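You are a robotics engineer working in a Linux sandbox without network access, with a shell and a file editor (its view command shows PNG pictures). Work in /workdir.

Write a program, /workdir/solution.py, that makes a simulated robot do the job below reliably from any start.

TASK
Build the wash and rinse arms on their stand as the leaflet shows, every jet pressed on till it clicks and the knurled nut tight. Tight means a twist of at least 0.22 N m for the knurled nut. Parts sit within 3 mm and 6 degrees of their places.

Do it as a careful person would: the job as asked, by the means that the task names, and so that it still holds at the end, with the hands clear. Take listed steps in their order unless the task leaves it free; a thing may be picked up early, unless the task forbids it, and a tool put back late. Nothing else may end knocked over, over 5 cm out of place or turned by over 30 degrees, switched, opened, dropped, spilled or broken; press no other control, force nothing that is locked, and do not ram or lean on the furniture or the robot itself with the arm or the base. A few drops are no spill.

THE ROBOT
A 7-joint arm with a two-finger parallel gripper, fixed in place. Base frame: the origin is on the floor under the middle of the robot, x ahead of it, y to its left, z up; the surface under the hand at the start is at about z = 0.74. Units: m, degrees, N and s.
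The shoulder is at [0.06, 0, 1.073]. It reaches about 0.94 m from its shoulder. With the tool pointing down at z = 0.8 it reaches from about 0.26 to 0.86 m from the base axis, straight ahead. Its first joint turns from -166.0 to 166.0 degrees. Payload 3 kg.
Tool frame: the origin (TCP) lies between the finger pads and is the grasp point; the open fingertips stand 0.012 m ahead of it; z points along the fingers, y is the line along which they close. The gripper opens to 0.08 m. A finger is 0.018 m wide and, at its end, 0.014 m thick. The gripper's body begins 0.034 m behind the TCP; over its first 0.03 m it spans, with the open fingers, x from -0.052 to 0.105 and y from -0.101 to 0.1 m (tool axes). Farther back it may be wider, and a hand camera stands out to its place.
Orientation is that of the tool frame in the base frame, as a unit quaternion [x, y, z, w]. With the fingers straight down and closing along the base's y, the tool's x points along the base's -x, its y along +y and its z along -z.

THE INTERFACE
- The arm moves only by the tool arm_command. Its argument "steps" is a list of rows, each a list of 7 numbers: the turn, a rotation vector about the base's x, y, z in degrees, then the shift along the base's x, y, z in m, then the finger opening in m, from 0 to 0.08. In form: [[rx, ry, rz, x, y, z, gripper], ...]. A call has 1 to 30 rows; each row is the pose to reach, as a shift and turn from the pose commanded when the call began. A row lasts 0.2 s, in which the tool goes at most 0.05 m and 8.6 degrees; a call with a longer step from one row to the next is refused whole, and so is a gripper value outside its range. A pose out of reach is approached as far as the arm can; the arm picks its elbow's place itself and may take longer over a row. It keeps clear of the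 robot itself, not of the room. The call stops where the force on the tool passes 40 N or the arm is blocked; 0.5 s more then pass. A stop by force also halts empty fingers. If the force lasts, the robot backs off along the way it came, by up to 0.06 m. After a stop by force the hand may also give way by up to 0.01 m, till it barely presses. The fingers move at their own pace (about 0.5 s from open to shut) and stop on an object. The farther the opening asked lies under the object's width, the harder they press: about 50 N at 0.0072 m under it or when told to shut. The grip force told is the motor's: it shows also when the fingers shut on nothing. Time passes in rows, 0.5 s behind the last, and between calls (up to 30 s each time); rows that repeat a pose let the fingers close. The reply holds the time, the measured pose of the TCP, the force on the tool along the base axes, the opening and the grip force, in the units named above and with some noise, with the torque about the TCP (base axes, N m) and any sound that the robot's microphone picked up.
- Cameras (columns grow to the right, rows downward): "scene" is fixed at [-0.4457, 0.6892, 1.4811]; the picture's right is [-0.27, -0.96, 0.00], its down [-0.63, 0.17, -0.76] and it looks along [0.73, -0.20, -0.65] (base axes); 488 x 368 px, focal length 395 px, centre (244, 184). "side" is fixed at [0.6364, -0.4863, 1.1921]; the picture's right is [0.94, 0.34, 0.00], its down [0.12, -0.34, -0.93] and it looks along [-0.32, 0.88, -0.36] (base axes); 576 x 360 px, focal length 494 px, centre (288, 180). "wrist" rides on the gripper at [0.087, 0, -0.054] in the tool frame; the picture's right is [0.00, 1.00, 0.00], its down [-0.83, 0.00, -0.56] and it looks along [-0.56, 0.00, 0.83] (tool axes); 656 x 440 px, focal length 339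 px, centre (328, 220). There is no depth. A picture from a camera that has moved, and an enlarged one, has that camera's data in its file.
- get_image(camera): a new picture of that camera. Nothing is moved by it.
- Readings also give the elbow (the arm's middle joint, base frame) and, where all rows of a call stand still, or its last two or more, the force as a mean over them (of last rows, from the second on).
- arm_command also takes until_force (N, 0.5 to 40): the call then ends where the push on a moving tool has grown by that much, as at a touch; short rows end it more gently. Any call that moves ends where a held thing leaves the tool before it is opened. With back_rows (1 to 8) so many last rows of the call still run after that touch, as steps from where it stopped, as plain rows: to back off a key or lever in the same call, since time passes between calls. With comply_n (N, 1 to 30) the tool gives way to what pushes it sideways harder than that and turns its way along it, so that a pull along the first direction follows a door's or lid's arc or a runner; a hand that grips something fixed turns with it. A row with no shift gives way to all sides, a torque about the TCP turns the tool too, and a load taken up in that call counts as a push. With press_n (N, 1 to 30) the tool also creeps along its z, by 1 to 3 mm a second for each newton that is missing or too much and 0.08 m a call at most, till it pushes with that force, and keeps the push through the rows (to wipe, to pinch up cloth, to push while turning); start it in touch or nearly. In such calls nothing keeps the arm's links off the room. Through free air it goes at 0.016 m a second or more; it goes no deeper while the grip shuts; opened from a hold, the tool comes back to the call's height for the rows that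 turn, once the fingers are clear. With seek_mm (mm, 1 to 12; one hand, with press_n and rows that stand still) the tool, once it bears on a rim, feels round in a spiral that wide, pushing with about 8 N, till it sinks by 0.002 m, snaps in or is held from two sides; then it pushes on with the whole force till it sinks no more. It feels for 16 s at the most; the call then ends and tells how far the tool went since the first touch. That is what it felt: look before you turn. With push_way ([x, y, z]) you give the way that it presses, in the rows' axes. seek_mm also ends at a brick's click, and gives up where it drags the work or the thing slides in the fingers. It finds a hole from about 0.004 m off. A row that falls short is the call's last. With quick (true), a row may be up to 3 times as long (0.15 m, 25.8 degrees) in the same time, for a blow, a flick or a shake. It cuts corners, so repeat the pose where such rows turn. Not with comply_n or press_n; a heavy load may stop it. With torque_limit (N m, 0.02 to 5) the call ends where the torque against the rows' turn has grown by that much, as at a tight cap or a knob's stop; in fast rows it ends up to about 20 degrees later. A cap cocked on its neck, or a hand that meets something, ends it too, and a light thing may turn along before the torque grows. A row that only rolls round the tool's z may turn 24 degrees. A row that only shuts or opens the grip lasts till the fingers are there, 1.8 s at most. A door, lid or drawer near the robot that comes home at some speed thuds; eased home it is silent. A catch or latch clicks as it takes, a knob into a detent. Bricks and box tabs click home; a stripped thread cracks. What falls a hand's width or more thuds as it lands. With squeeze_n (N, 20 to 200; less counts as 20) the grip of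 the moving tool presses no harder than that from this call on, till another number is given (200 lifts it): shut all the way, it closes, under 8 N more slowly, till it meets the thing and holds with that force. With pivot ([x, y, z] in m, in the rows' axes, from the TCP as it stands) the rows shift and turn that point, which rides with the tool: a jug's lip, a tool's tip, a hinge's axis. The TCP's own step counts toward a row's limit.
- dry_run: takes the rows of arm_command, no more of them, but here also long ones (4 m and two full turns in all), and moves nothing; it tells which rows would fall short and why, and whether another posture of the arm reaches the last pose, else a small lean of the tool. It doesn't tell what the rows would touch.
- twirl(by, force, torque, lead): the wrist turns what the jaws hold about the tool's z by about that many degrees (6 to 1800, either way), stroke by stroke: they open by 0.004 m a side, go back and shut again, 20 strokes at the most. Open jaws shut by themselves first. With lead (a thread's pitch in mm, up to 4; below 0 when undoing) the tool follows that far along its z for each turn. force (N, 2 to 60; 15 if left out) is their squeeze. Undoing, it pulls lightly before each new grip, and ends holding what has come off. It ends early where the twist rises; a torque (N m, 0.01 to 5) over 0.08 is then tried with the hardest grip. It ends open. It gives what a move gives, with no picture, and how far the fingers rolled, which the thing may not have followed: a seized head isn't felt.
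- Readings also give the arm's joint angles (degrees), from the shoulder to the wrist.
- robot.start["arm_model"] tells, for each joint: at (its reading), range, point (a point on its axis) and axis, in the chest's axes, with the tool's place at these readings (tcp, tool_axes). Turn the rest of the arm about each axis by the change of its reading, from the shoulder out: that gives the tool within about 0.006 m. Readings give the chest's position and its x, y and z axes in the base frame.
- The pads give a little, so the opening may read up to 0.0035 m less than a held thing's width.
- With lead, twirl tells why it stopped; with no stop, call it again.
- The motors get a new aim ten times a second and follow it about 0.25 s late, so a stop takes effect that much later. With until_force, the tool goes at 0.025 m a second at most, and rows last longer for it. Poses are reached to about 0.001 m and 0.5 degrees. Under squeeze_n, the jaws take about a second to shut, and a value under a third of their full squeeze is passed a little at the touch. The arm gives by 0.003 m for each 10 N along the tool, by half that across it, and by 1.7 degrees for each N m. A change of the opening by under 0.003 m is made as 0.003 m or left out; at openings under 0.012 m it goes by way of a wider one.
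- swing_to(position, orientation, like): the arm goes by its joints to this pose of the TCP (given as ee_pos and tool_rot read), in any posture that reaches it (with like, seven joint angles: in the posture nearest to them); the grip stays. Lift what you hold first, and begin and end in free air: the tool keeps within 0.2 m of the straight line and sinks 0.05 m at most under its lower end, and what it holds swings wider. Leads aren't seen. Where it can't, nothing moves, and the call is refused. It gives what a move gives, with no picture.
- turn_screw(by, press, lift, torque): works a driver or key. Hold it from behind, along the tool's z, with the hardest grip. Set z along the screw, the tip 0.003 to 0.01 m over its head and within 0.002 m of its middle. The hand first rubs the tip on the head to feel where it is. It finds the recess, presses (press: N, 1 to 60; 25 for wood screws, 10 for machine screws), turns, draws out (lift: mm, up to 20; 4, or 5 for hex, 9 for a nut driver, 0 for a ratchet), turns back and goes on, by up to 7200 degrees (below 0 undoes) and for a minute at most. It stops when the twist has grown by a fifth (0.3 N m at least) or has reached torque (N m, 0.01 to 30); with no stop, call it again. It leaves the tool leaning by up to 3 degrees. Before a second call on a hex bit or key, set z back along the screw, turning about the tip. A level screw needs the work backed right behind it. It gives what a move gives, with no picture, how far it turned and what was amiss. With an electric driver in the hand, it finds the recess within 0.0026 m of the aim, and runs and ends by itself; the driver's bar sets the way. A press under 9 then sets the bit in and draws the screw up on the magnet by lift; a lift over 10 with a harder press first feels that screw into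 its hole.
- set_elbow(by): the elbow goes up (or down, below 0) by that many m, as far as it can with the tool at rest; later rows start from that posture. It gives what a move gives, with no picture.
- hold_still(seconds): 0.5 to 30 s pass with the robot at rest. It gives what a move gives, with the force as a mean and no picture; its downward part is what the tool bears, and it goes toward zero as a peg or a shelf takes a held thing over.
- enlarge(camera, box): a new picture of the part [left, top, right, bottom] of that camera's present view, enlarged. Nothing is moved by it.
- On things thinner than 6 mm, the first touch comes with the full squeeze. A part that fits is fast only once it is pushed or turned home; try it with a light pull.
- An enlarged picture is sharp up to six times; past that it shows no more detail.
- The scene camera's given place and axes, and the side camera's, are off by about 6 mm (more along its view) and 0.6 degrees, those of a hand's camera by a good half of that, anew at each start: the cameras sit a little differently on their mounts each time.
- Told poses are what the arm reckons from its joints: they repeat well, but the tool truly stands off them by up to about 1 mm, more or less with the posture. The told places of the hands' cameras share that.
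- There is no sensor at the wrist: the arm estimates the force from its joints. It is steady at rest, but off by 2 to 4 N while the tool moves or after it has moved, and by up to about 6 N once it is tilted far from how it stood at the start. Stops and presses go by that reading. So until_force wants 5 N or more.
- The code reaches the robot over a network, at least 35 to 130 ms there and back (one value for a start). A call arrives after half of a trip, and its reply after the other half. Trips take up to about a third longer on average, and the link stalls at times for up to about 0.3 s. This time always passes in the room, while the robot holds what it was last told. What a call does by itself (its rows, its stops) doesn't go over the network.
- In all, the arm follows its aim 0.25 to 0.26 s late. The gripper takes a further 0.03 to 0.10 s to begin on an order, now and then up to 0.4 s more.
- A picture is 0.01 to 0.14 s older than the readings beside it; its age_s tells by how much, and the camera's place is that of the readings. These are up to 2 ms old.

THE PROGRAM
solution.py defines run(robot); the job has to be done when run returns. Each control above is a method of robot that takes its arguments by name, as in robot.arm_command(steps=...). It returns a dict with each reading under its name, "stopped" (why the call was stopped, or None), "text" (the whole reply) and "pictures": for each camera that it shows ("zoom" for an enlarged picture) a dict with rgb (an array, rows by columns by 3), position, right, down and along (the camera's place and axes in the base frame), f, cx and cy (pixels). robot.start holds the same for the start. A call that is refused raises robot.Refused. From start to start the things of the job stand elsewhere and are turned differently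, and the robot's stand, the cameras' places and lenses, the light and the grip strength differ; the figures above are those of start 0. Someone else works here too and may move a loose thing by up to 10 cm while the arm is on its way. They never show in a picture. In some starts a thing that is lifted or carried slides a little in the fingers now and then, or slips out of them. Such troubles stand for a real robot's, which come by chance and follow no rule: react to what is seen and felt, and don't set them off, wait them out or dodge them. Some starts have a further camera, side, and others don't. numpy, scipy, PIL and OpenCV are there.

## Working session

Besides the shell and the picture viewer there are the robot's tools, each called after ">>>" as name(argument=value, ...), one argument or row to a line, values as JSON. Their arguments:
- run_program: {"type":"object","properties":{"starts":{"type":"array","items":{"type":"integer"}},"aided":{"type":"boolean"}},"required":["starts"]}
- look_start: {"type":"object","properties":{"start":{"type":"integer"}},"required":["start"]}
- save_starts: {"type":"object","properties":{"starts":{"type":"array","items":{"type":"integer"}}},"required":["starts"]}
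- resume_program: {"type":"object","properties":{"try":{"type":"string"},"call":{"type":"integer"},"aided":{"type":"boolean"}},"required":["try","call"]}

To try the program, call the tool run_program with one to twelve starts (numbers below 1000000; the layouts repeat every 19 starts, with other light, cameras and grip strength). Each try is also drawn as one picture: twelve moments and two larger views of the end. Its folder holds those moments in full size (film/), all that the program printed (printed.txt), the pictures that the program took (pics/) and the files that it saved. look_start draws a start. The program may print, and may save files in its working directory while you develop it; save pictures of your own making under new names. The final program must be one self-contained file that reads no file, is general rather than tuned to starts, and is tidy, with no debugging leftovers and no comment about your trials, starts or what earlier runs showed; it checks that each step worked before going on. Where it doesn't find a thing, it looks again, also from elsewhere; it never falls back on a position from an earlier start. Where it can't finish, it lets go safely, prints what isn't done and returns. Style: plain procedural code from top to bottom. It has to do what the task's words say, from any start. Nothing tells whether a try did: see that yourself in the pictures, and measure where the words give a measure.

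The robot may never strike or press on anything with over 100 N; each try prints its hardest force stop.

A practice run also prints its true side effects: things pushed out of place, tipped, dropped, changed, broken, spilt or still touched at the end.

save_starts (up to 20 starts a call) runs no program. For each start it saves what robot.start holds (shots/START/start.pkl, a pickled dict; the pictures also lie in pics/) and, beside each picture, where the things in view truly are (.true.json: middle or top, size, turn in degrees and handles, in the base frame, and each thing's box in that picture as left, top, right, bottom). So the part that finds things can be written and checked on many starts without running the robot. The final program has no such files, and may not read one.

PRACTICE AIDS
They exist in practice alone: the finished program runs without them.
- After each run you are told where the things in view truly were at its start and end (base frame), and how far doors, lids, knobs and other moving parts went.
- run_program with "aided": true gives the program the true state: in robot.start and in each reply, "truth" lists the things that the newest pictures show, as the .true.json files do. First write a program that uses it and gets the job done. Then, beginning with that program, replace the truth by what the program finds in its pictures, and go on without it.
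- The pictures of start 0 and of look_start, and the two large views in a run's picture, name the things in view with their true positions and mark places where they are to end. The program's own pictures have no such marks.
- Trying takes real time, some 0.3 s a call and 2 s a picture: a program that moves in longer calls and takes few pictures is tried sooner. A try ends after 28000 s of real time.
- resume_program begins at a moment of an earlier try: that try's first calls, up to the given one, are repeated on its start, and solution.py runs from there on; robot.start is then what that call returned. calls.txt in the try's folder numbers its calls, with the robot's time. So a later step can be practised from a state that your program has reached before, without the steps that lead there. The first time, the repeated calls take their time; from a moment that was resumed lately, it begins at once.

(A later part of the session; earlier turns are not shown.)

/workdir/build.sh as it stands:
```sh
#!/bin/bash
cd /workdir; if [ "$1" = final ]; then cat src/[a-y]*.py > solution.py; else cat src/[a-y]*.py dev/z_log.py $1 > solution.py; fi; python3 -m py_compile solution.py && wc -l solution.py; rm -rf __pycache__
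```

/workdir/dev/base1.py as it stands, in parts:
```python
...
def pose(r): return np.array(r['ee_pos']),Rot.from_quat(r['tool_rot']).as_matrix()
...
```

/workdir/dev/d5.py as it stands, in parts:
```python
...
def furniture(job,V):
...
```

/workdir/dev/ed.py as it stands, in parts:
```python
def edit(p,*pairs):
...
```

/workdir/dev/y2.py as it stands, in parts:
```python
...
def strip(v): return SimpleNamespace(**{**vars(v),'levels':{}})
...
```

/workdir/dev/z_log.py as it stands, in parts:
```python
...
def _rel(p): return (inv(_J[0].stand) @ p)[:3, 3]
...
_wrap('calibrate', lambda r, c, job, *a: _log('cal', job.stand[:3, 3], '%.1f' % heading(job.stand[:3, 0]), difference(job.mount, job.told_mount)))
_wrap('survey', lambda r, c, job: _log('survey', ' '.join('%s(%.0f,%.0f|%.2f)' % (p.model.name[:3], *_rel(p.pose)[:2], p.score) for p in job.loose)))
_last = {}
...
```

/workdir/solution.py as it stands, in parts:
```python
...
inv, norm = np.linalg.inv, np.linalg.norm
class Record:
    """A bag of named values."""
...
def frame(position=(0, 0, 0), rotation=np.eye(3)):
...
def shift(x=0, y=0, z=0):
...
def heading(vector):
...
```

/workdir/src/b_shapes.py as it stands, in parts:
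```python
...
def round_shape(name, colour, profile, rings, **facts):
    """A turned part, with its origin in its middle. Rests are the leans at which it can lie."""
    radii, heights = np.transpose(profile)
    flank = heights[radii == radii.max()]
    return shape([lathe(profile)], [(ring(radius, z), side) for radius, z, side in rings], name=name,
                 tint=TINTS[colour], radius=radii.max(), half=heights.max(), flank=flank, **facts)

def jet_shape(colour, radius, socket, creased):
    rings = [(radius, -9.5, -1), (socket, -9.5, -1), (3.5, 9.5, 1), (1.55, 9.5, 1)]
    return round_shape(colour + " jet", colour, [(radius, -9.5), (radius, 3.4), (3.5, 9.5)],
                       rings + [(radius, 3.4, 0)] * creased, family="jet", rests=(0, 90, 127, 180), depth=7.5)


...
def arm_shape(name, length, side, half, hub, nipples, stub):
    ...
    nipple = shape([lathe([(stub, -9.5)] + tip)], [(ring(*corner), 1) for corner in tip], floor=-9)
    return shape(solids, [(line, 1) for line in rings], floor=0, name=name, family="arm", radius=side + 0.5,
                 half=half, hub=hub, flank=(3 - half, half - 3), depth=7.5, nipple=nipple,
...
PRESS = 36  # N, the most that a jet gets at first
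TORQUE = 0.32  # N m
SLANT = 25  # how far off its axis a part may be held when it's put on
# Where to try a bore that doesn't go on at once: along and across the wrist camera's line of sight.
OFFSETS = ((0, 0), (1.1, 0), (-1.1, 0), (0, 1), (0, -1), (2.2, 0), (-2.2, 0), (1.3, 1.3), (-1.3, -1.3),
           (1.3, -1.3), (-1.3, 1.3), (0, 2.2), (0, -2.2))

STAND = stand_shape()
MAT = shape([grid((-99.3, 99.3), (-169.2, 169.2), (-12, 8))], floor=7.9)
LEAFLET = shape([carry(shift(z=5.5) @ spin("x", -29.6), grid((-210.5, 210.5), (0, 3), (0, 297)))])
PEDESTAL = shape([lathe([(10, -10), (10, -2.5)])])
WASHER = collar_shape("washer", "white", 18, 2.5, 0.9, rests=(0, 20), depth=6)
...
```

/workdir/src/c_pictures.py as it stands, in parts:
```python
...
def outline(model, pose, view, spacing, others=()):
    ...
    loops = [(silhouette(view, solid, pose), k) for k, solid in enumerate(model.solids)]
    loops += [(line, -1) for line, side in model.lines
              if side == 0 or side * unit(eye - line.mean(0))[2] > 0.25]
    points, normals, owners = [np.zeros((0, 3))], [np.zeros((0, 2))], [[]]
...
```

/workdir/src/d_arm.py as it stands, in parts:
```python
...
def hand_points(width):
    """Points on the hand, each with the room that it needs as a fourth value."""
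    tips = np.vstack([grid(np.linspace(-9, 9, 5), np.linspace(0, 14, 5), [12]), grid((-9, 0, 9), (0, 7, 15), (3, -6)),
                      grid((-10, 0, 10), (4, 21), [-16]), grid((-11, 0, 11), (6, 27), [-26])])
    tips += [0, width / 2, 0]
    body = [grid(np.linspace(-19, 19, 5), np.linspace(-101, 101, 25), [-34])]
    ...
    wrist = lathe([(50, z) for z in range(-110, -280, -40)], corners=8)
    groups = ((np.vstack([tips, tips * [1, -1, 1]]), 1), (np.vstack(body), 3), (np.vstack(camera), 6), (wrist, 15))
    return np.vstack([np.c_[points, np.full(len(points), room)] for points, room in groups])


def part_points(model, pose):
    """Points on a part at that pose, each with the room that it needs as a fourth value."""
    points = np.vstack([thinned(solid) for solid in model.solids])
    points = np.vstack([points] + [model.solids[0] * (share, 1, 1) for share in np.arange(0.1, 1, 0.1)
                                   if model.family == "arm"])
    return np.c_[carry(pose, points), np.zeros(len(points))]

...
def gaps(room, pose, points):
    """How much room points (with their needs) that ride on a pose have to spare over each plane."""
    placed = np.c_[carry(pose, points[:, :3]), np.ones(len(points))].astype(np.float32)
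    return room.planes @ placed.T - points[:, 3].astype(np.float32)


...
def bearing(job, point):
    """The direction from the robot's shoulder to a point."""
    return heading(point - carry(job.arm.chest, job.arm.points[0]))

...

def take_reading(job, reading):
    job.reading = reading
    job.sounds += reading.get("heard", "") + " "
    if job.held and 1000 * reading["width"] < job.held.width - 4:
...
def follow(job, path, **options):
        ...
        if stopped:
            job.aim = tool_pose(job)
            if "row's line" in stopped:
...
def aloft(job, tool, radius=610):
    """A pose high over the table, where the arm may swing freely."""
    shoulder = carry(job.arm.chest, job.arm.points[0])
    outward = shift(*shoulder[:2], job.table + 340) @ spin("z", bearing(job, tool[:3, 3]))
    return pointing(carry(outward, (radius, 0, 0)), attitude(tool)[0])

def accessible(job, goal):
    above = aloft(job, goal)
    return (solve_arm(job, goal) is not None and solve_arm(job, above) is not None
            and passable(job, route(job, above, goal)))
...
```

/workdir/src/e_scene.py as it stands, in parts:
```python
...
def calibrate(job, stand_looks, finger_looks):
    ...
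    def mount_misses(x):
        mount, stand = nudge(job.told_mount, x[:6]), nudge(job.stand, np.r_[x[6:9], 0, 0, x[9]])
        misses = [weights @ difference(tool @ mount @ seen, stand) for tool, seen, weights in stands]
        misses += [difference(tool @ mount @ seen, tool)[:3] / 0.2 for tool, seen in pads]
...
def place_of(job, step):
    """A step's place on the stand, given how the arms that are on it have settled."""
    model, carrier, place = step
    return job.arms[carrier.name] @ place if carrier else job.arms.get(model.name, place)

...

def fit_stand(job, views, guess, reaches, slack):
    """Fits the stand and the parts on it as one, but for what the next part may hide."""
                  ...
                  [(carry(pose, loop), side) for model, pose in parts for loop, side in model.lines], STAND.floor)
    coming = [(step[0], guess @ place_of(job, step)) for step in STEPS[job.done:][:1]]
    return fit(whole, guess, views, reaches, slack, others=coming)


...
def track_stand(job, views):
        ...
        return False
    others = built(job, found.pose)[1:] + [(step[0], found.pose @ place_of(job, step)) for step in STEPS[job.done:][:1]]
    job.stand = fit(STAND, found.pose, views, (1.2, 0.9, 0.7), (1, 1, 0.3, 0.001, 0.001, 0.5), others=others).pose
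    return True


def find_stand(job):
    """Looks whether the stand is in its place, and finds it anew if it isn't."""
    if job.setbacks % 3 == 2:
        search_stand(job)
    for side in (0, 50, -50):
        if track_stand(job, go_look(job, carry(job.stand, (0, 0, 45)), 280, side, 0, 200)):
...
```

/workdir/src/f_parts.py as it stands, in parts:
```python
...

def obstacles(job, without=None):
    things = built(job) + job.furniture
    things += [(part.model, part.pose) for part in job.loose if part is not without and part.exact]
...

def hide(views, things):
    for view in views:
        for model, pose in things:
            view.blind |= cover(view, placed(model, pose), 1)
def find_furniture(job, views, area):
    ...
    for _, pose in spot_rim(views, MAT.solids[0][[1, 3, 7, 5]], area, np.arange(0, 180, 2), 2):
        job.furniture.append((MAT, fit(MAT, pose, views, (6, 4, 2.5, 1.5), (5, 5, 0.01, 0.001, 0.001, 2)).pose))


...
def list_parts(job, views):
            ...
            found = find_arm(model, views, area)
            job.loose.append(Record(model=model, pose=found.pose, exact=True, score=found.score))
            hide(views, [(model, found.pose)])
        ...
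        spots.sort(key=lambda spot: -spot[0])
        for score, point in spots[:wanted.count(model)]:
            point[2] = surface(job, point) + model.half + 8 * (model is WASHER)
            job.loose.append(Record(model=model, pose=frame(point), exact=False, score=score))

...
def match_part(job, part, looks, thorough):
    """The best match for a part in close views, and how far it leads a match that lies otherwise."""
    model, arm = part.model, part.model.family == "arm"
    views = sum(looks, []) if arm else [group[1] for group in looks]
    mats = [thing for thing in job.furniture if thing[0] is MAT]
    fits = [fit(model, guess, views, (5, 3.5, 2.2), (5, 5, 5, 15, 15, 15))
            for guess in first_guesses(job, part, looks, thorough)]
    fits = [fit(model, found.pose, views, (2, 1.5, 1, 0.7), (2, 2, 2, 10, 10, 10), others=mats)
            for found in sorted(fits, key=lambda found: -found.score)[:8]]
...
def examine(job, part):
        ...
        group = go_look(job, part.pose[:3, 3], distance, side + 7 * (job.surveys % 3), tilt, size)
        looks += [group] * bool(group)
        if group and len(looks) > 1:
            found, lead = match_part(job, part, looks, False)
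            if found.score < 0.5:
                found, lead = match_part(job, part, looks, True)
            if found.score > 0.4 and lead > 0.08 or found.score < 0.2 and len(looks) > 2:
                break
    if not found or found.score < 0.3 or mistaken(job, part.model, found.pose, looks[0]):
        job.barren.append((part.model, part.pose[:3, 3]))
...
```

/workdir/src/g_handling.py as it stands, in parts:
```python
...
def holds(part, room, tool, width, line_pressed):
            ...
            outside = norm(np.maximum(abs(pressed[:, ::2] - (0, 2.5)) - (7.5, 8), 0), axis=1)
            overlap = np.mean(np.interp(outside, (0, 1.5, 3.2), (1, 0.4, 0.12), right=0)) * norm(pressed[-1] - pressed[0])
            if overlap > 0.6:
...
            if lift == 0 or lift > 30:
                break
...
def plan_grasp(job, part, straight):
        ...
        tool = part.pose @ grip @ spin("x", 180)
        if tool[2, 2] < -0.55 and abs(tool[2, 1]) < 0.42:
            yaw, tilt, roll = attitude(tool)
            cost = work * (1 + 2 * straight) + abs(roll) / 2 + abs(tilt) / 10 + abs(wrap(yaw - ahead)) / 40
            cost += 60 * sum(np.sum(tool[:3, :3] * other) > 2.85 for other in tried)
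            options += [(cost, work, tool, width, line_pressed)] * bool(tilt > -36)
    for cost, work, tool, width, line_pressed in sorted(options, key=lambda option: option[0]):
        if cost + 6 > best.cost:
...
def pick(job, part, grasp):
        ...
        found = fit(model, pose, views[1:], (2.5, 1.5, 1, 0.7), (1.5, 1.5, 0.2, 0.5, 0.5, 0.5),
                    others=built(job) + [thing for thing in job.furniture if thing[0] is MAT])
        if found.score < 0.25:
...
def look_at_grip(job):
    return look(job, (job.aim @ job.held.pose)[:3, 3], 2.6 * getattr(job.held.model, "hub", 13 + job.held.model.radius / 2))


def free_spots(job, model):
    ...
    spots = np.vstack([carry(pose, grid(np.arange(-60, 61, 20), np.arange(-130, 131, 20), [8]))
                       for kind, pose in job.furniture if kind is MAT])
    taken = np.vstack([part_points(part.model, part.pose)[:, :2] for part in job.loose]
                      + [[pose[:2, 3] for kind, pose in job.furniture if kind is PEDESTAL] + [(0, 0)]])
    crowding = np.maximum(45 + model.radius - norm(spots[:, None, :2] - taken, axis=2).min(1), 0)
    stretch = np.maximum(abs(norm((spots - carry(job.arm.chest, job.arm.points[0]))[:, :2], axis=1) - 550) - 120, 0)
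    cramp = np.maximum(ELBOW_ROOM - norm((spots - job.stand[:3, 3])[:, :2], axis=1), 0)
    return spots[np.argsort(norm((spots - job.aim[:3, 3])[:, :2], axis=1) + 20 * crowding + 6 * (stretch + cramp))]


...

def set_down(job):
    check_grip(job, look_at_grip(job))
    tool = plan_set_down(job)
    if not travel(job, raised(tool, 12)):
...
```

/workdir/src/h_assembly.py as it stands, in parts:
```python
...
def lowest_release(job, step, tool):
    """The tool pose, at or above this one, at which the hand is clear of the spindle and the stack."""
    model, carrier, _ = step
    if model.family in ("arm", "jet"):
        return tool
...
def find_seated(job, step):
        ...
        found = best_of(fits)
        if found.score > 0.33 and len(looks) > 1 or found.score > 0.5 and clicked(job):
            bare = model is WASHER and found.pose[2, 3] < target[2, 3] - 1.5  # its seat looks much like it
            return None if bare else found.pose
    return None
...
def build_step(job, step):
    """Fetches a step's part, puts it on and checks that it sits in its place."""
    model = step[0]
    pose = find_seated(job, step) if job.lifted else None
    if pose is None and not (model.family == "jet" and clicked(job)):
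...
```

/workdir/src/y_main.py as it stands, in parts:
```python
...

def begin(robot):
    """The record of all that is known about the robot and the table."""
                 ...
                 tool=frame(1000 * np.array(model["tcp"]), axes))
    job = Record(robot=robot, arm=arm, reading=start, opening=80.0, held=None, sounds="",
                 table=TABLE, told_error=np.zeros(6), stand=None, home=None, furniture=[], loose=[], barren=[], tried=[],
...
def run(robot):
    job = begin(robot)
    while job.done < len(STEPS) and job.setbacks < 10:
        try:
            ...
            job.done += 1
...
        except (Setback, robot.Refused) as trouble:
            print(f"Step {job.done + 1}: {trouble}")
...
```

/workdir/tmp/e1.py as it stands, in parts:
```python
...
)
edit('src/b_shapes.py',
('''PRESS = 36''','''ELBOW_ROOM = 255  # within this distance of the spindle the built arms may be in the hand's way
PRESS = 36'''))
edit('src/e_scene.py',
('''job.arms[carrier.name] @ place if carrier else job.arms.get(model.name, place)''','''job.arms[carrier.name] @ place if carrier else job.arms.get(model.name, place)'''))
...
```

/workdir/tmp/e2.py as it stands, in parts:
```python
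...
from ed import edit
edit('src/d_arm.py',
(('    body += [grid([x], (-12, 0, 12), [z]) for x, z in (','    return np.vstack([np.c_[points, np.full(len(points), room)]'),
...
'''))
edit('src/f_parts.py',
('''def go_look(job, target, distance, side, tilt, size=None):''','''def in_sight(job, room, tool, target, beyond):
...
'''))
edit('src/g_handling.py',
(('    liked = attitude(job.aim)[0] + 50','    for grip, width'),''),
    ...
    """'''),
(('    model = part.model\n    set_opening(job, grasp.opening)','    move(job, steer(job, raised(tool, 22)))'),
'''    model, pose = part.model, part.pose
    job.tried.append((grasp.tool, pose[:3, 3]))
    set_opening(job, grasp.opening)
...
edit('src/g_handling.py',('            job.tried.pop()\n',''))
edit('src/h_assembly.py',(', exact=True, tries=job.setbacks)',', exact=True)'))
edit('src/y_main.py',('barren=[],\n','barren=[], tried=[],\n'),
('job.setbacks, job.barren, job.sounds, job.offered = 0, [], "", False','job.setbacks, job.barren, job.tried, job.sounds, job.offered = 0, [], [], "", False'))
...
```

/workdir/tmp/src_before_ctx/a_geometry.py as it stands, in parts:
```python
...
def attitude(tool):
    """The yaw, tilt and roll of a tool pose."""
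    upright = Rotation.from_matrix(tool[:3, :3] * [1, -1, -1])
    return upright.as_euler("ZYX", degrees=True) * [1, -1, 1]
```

```bash
cd /workdir; rm -rf tmp/src_030; cp -r src tmp/src_030; python3 - <<'P'
import sys; sys.path.insert(0,'dev')
from ed import edit
edit('src/b_shapes.py',
('''    return round_shape(colour + " jet", colour, [(radius, -9.5), (radius, 3.4), (3.5, 9.5)],
                       rings + [(radius, 3.4, 0)] * creased, family="jet", rests=(0, 90, 127, 180), depth=7.5)
''','''    if creased:
        rings.append((radius, 3.4, 0))
    return round_shape(colour + " jet", colour, [(radius, -9.5), (radius, 3.4), (3.5, 9.5)], rings,
                       family="jet", rests=(0, 90, 127, 180), depth=7.5)
'''),
('''    """A turned part, with its origin in its middle. Rests are the leans at which it can lie."""''',
'''    """A turned part, with its origin in its middle.

    Its rests are the leans at which it can lie, and its depth is how far the fingers reach past its flank's middle.
    """'''.replace("and its depth is how far the fingers reach past its flank's middle.","and its depth is how far ahead of the TCP it is held.")),
('''SLANT = 25  # how far off its axis a part may be held when it's put on
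''','''SLANT = 25  # how far off its axis a part may be held when it's put on
ATTEMPTS = 10  # for each step
'''),
('''TORQUE = 0.32  # N m''','''TORQUE = 0.32  # N m, for the nut'''),
('''STAND = stand_shape()''','''# A washer may lie on a low pedestal, which stays behind.
STAND = stand_shape()'''),
('''# A washer may lie on a low pedestal, which stays behind.
STAND = stand_shape()''','''STAND = stand_shape()'''),
('''PEDESTAL = shape([lathe([(10, -10), (10, -2.5)])])''','''PEDESTAL = shape([lathe([(10, -10), (10, -2.5)])])  # under a washer, in the washer's frame'''))
edit('src/d_arm.py',
('''    tips = np.vstack([grid(np.linspace(-9, 9, 5), np.linspace(0, 14, 5), [12]), grid((-9, 0, 9), (0, 7, 15), (3, -6)),
''','''    tips = np.vstack([grid(np.linspace(-9, 9, 5), np.linspace(0, 14, 5), [12]),
                      grid((-9, 0, 9), (0, 7, 15), (3, -6)),
'''),
('''    groups = ((np.vstack([tips, tips * [1, -1, 1]]), 1), (np.vstack(body), 3), (np.vstack(camera), 6), (wrist, 15))
    return np.vstack([np.c_[points, np.full(len(points), room)] for points, room in groups])
''','''    groups = map(np.vstack, ([tips, tips * [1, -1, 1]], body, camera, [wrist]))
    return np.vstack([np.c_[points, np.full(len(points), room)] for points, room in zip(groups, (1, 3, 6, 15))])
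'''),
('''    points = np.vstack([thinned(solid) for solid in model.solids])
    points = np.vstack([points] + [model.solids[0] * (share, 1, 1) for share in np.arange(0.1, 1, 0.1)
                                   if model.family == "arm"])
''','''    solids = [thinned(solid) for solid in model.solids]
    if model.family == "arm":
        solids += [model.solids[0] * (share, 1, 1) for share in np.arange(0.1, 1, 0.1)]
    points = np.vstack(solids)
'''),
('''    placed = np.c_[carry(pose, points[:, :3]), np.ones(len(points))].astype(np.float32)
    return room.planes @ placed.T - points[:, 3].astype(np.float32)
''','''    places = np.c_[carry(pose, points[:, :3]), np.ones(len(points))].astype(np.float32)
    return room.planes @ places.T - points[:, 3].astype(np.float32)
'''),
('''def take_reading(job, reading):
''','''def take_reading(job, reading):
    """Notes a reply and its sounds, and checks that a held part is still there."""
'''),
('''def accessible(job, goal):
''','''def accessible(job, goal):
    """Whether the hand can come down to a pose from aloft."""
'''))
edit('src/e_scene.py',
('''def fit_stand(job, views, guess, reaches, slack):''','''def coming(job, stand):
    """The next part in its place, where it may already be."""
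    return [(step[0], stand @ place_of(job, step)) for step in STEPS[job.done:job.done + 1]]


def fit_stand(job, views, guess, reaches, slack):'''),
('''    coming = [(step[0], guess @ place_of(job, step)) for step in STEPS[job.done:][:1]]
    return fit(whole, guess, views, reaches, slack, others=coming)
''','''    return fit(whole, guess, views, reaches, slack, others=coming(job, guess))
'''),
('''    others = built(job, found.pose)[1:] + [(step[0], found.pose @ place_of(job, step)) for step in STEPS[job.done:][:1]]
    job.stand = fit(STAND, found.pose, views, (1.2, 0.9, 0.7), (1, 1, 0.3, 0.001, 0.001, 0.5), others=others).pose
''','''    job.stand = fit(STAND, found.pose, views, (1.2, 0.9, 0.7), (1, 1, 0.3, 0.001, 0.001, 0.5),
                    others=built(job, found.pose)[1:] + coming(job, found.pose)).pose
'''),
('''    if job.setbacks % 3 == 2:
        search_stand(job)
''','''    if job.setbacks % 3 == 2:  # a close look can be fooled, so now and then begin from high up
        search_stand(job)
'''))
edit('src/f_parts.py',
('''def obstacles(job, without=None):
''','''def mats(job):
    return [thing for thing in job.furniture if thing[0] is MAT]


def obstacles(job, without=None):
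    """The convex solids of all that is known to be on the table."""
'''),
('''def hide(views, things):
''','''def hide(views, things):
    """Masks these things in the views."""
'''),
('''        job.furniture.append((MAT, fit(MAT, pose, views, (6, 4, 2.5, 1.5), (5, 5, 0.01, 0.001, 0.001, 2)).pose))
''','''        mat = fit(MAT, pose, views, (6, 4, 2.5, 1.5), (5, 5, 0.01, 0.001, 0.001, 2))
        job.furniture.append((MAT, mat.pose))
'''),
('''            job.loose.append(Record(model=model, pose=found.pose, exact=True, score=found.score))''',
'''            job.loose.append(Record(model=model, pose=found.pose, exact=True))'''),
('''        for score, point in spots[:wanted.count(model)]:''','''        for _, point in spots[:wanted.count(model)]:'''),
('''pose=frame(point), exact=False, score=score))''','''pose=frame(point), exact=False))'''),
('''    model, arm = part.model, part.model.family == "arm"
    views = sum(looks, []) if arm else [group[1] for group in looks]
    mats = [thing for thing in job.furniture if thing[0] is MAT]
''','''    model = part.model
    views = sum(looks, []) if model.family == "arm" else [group[1] for group in looks]
'''),
('others=mats)','others=mats(job))'),
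('''        looks += [group] * bool(group)
        if group and len(looks) > 1:
            found, lead = match_part(job, part, looks, False)
            if found.score < 0.5:
                found, lead = match_part(job, part, looks, True)
            if found.score > 0.4 and lead > 0.08 or found.score < 0.2 and len(looks) > 2:
                break
''','''        if not group:
            continue
        looks.append(group)
        if len(looks) > 1:
            found, lead = match_part(job, part, looks, False)
            if found.score < 0.5:
                found, lead = match_part(job, part, looks, True)
            if (found.score > 0.4 and lead > 0.08) or (found.score < 0.2 and len(looks) > 2):
                break
'''))
edit('src/g_handling.py',
('''            overlap = np.mean(np.interp(outside, (0, 1.5, 3.2), (1, 0.4, 0.12), right=0)) * norm(pressed[-1] - pressed[0])
            if overlap > 0.6:
                found.append((30 / overlap + 60 / overlap ** 2 + 1.5 * abs(aside) + lift + extra, pose, width + gap))
''','''            on_pads = np.interp(outside, (0, 1.5, 3.2), (1, 0.4, 0.12), right=0)
            overlap = on_pads.mean() * norm(pressed[-1] - pressed[0])
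            if overlap > 0.6:
                cost = 30 / overlap + 60 / overlap ** 2 + 1.5 * abs(aside) + lift + extra
                found.append((cost, pose, width + gap))
'''),
('''        if tool[2, 2] < -0.55 and abs(tool[2, 1]) < 0.42:
            yaw, tilt, roll = attitude(tool)
            cost = work * (1 + 2 * straight) + abs(roll) / 2 + abs(tilt) / 10 + abs(wrap(yaw - ahead)) / 40
            cost += 60 * sum(np.sum(tool[:3, :3] * other) > 2.85 for other in tried)
            options += [(cost, work, tool, width, line_pressed)] * bool(tilt > -36)
''','''        if tool[2, 2] >= -0.55 or abs(tool[2, 1]) >= 0.42:  # not from above, or rolled too far
            continue
        yaw, tilt, roll = attitude(tool)
        if tilt > -36:
            cost = work * (1 + 2 * straight) + abs(roll) / 2 + abs(tilt) / 10 + abs(wrap(yaw - ahead)) / 40
            cost += 60 * sum(np.sum(tool[:3, :3] * other) > 2.85 for other in tried)
            options.append((cost, work, tool, width, line_pressed))
'''),
('''others=built(job) + [thing for thing in job.furniture if thing[0] is MAT])''','''others=built(job) + mats(job))'''),
('''    return look(job, (job.aim @ job.held.pose)[:3, 3], 2.6 * getattr(job.held.model, "hub", 13 + job.held.model.radius / 2))
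''','''    model = job.held.model
    radius = model.hub if model.family == "arm" else 13 + model.radius / 2
    return look(job, (job.aim @ job.held.pose)[:3, 3], 2.6 * radius)
'''),
('''                       for kind, pose in job.furniture if kind is MAT])
''','''                       for _, pose in mats(job)])
'''),
('''    crowding = np.maximum(45 + model.radius - norm(spots[:, None, :2] - taken, axis=2).min(1), 0)
    stretch = np.maximum(abs(norm((spots - carry(job.arm.chest, job.arm.points[0]))[:, :2], axis=1) - 550) - 120, 0)
    cramp = np.maximum(ELBOW_ROOM - norm((spots - job.stand[:3, 3])[:, :2], axis=1), 0)
    return spots[np.argsort(norm((spots - job.aim[:3, 3])[:, :2], axis=1) + 20 * crowding + 6 * (stretch + cramp))]
''','''    to_hand, to_shoulder, to_stand = (norm((spots - point)[:, :2], axis=1)
                                      for point in (job.aim[:3, 3], job.arm.shoulder, job.stand[:3, 3]))
    crowding = np.maximum(45 + model.radius - norm(spots[:, None, :2] - taken, axis=2).min(1), 0)
    stretch, cramp = np.maximum(abs(to_shoulder - 550) - 120, 0), np.maximum(ELBOW_ROOM - to_stand, 0)
    return spots[np.argsort(to_hand + 20 * crowding + 6 * (stretch + cramp))]
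'''),
('''def set_down(job):
''','''def set_down(job):
    """Leaves the held part on a mat, and returns it as a loose part."""
'''))
edit('src/d_arm.py',
('''    return heading(point - carry(job.arm.chest, job.arm.points[0]))''','''    return heading(point - job.arm.shoulder)'''),
('''    shoulder = carry(job.arm.chest, job.arm.points[0])
    outward = shift(*shoulder[:2], job.table + 340)''','''    outward = shift(*job.arm.shoulder[:2], job.table + 340)'''))
edit('src/h_assembly.py',
('''    model, carrier, _ = step
    if model.family in ("arm", "jet"):''','''    model = step[0]
    if model.family in ("arm", "jet"):'''),
('''    model, carrier, place = step
    held, (target, entry), room''','''    model, carrier, _ = step
    held, (target, entry), room'''),
('''        if found.score > 0.33 and len(looks) > 1 or found.score > 0.5 and clicked(job):
            bare = model is WASHER and found.pose[2, 3] < target[2, 3] - 1.5  # its seat looks much like it
''','''        if (found.score > 0.33 and len(looks) > 1) or (found.score > 0.5 and clicked(job)):
            bare = model is WASHER and found.pose[2, 3] < target[2, 3] - 1.5  # its seat looks much like it
'''))
edit('src/y_main.py',
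(('''    job = Record(robot=robot''','''    job.aim = tool_pose(job)'''),
'''    arm.shoulder = carry(arm.chest, arm.points[0])
    job = Record(
        robot=robot, arm=arm, reading=start, opening=80.0, held=None, told_error=np.zeros(6), surveys=0,
        table=TABLE, table_tone=None, furniture=[], loose=[],
        stand=None, home=None,  # the stand's pose now, and where it was first found
        arms={kind.name: place for kind, _, place in STEPS if kind.family == "arm"},
        done=0)
    begin_step(job)
'''),
('''def begin(robot):''','''def begin_step(job):
    job.setbacks, job.sounds, job.lifted = 0, "", False
    job.barren = []  # places that held no such part as they seemed to
    job.tried = []  # grasps


def begin(robot):'''),
('''job.setbacks < 10:''','''job.setbacks < ATTEMPTS:'''),
('''            job.setbacks, job.barren, job.tried, job.sounds, job.lifted = 0, [], [], "", False
''','''            begin_step(job)
'''))
edit('dev/z_log.py',("'%s(%.0f,%.0f|%.2f)' % (p.model.name[:3], *_rel(p.pose)[:2], p.score)","'%s(%.0f,%.0f)' % (p.model.name[:3], *_rel(p.pose)[:2])"))
import glob
for k,f in enumerate(sorted(glob.glob('src/*.py'))):
    s=open(f).read().strip('\n')+'\n'
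    open(f,'w').write(('\n\n' if k else '')+s)
P
./build.sh final; awk 'length>114{print FNR": "length": "$0}' solution.py; python3 -m pyflakes solution.py 2>&1 | head; python3 -m pycodestyle --max-line-length=115 solution.py 2>&1 | head; grep -n -i -e "start [0-9]" -e trial -e "earlier run" -e debug -e "open(" -e pickle -e truth solution.py; tail -62 solution.py
```

```text
1714 solution.py
python3.13: No module named pyflakes
python3.13: No module named pycodestyle
    except (Setback, job.robot.Refused):
        if job.held:
            touch(job, at_height(job.aim, job.table), 7, 4)
            release(job)
    if job.stand is not None:
        glide(job, route(job, job.aim, aloft(job, job.aim, UPRIGHT)) or [raised(job.aim, 40)])


# ---------------------------------------------------------------- the job

def begin_step(job):
    job.setbacks, job.sounds, job.lifted = 0, "", False
    job.barren = []  # places that held no such part as they seemed to
    job.tried = []  # grasps


def begin(robot):
    """The record of all that is known about the robot and the table."""
    model, start = robot.start["arm_model"], robot.start
    axes = Rotation.from_matrix(np.transpose(model["tool_axes"])).as_matrix()
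    arm = Record(at=np.array(model["at"]), range=np.array(model["range"]), points=1000 * np.array(model["point"]),
                 axes=unit(np.array(model["axis"])), chest=frame(1000 * np.array(start["chest position"])),
                 tool=frame(1000 * np.array(model["tcp"]), axes))
    arm.shoulder = carry(arm.chest, arm.points[0])
    job = Record(
        robot=robot, arm=arm, reading=start, opening=80.0, held=None, told_error=np.zeros(6), surveys=0,
        table=TABLE, table_tone=None, furniture=[], loose=[],
        stand=None, home=None,  # the stand's pose now, and where it was first found
        arms={kind.name: place for kind, _, place in STEPS if kind.family == "arm"},
        done=0)
    begin_step(job)
    job.aim = tool_pose(job)
    job.mount = job.told_mount = inv(job.aim) @ make_view(start["pictures"]["wrist"]).told
    return job


def run(robot):
    job = begin(robot)
    while job.done < len(STEPS) and job.setbacks < ATTEMPTS:
        try:
            if job.home is None:
                start_up(job)
                survey(job)
            elif job.setbacks:
                back_off(job)
                set_opening(job, 50)
                find_stand(job)
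                survey(job)
            if job.done == 0 and job.setbacks < 4:
                clear_way(job)
            build_step(job, STEPS[job.done])
            job.done += 1
            begin_step(job)
        except (Setback, robot.Refused) as trouble:
            print(f"Step {job.done + 1}: {trouble}")
            job.setbacks += 1
    try:
        leave(job)
    except (Setback, robot.Refused) as trouble:
        print(trouble)
    left = [model.name for model, _, _ in STEPS[job.done:]]
    print("Not done: " + ", ".join(left) if left else "All parts are on, and the nut is tight.")
```

```bash
cd /workdir; cat > dev/lint.py <<'P'
import ast,symtable,builtins,re
src=open('/workdir/solution.py').read(); top=symtable.symtable(src,'s','exec')
defined={s.get_name() for s in top.get_symbols() if s.is_assigned() or s.is_imported() or s.is_namespace()}
used=set()
def walk(t):
    for s in t.get_symbols():
        if s.is_referenced() and (s.is_global() or t is top):
            used.add(s.get_name())
            if s.get_name() not in defined and not hasattr(builtins,s.get_name()): print('undefined',s.get_name(),'in',t.get_name())
    for c in t.get_children(): walk(c)
walk(top); print('unused globals',defined-used)
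for f in ast.walk(ast.parse(src)):
    if isinstance(f,ast.FunctionDef):
        names=[n for n in ast.walk(f) if isinstance(n,ast.Name)]
        st={n.id for n in names if isinstance(n.ctx,ast.Store)}|{a.arg for a in f.args.args}; ld={n.id for n in names if isinstance(n.ctx,ast.Load)}
        if st-ld-{'_'}: print('unused in',f.name,st-ld-{'_'})
        if (st&defined): print('shadows in',f.name,st&defined)
P
python3 dev/lint.py
```

```text
unused globals {'run'}
shadows in shift {'x'}
shadows in attitude {'upright'}
shadows in ring {'x'}
shadows in lathe {'x'}
shadows in grid {'x'}
shadows in stand_shape {'x'}
shadows in arm_shape {'x', 'line'}
shadows in outline {'line'}
shadows in hand_points {'x'}
shadows in calibrate {'x', 'mount'}
shadows in behind_leaflet {'x'}
shadows in survey {'x'}
shadows in first_guesses {'x'}
shadows in check_grip {'x'}
shadows in told_misses {'x'}
shadows in mount_misses {'x', 'mount'}
```

```bash
cd /workdir; python3 - <<'P'
import sys; sys.path.insert(0,'dev')
from ed import edit
edit('src/a_geometry.py',
('''    upright = Rotation.from_matrix(tool[:3, :3] * [1, -1, -1])
    return upright.as_euler''','''    flipped = Rotation.from_matrix(tool[:3, :3] * [1, -1, -1])
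    return flipped.as_euler'''))
edit('src/b_shapes.py',('[(line, 1) for line in rings]','[(loop, 1) for loop in rings]'))
edit('src/c_pictures.py',
('''    loops += [(line, -1) for line, side in model.lines
              if side == 0 or side * unit(eye - line.mean(0))[2] > 0.25]''','''    loops += [(loop, -1) for loop, side in model.lines
              if side == 0 or side * unit(eye - loop.mean(0))[2] > 0.25]'''))
edit('src/e_scene.py',
('mount, stand = nudge(job.told_mount, x[:6])','camera, stand = nudge(job.told_mount, x[:6])'),
('tool @ mount @ seen','tool @ camera @ seen'))
P
./build.sh final; python3 dev/lint.py | grep -v "{'x'}"; md5sum solution.py; cp solution.py tmp/final_a.py
```

```text
1714 solution.py
unused globals {'run'}
9730218e690757c89a5ef84075beab09  solution.py
```

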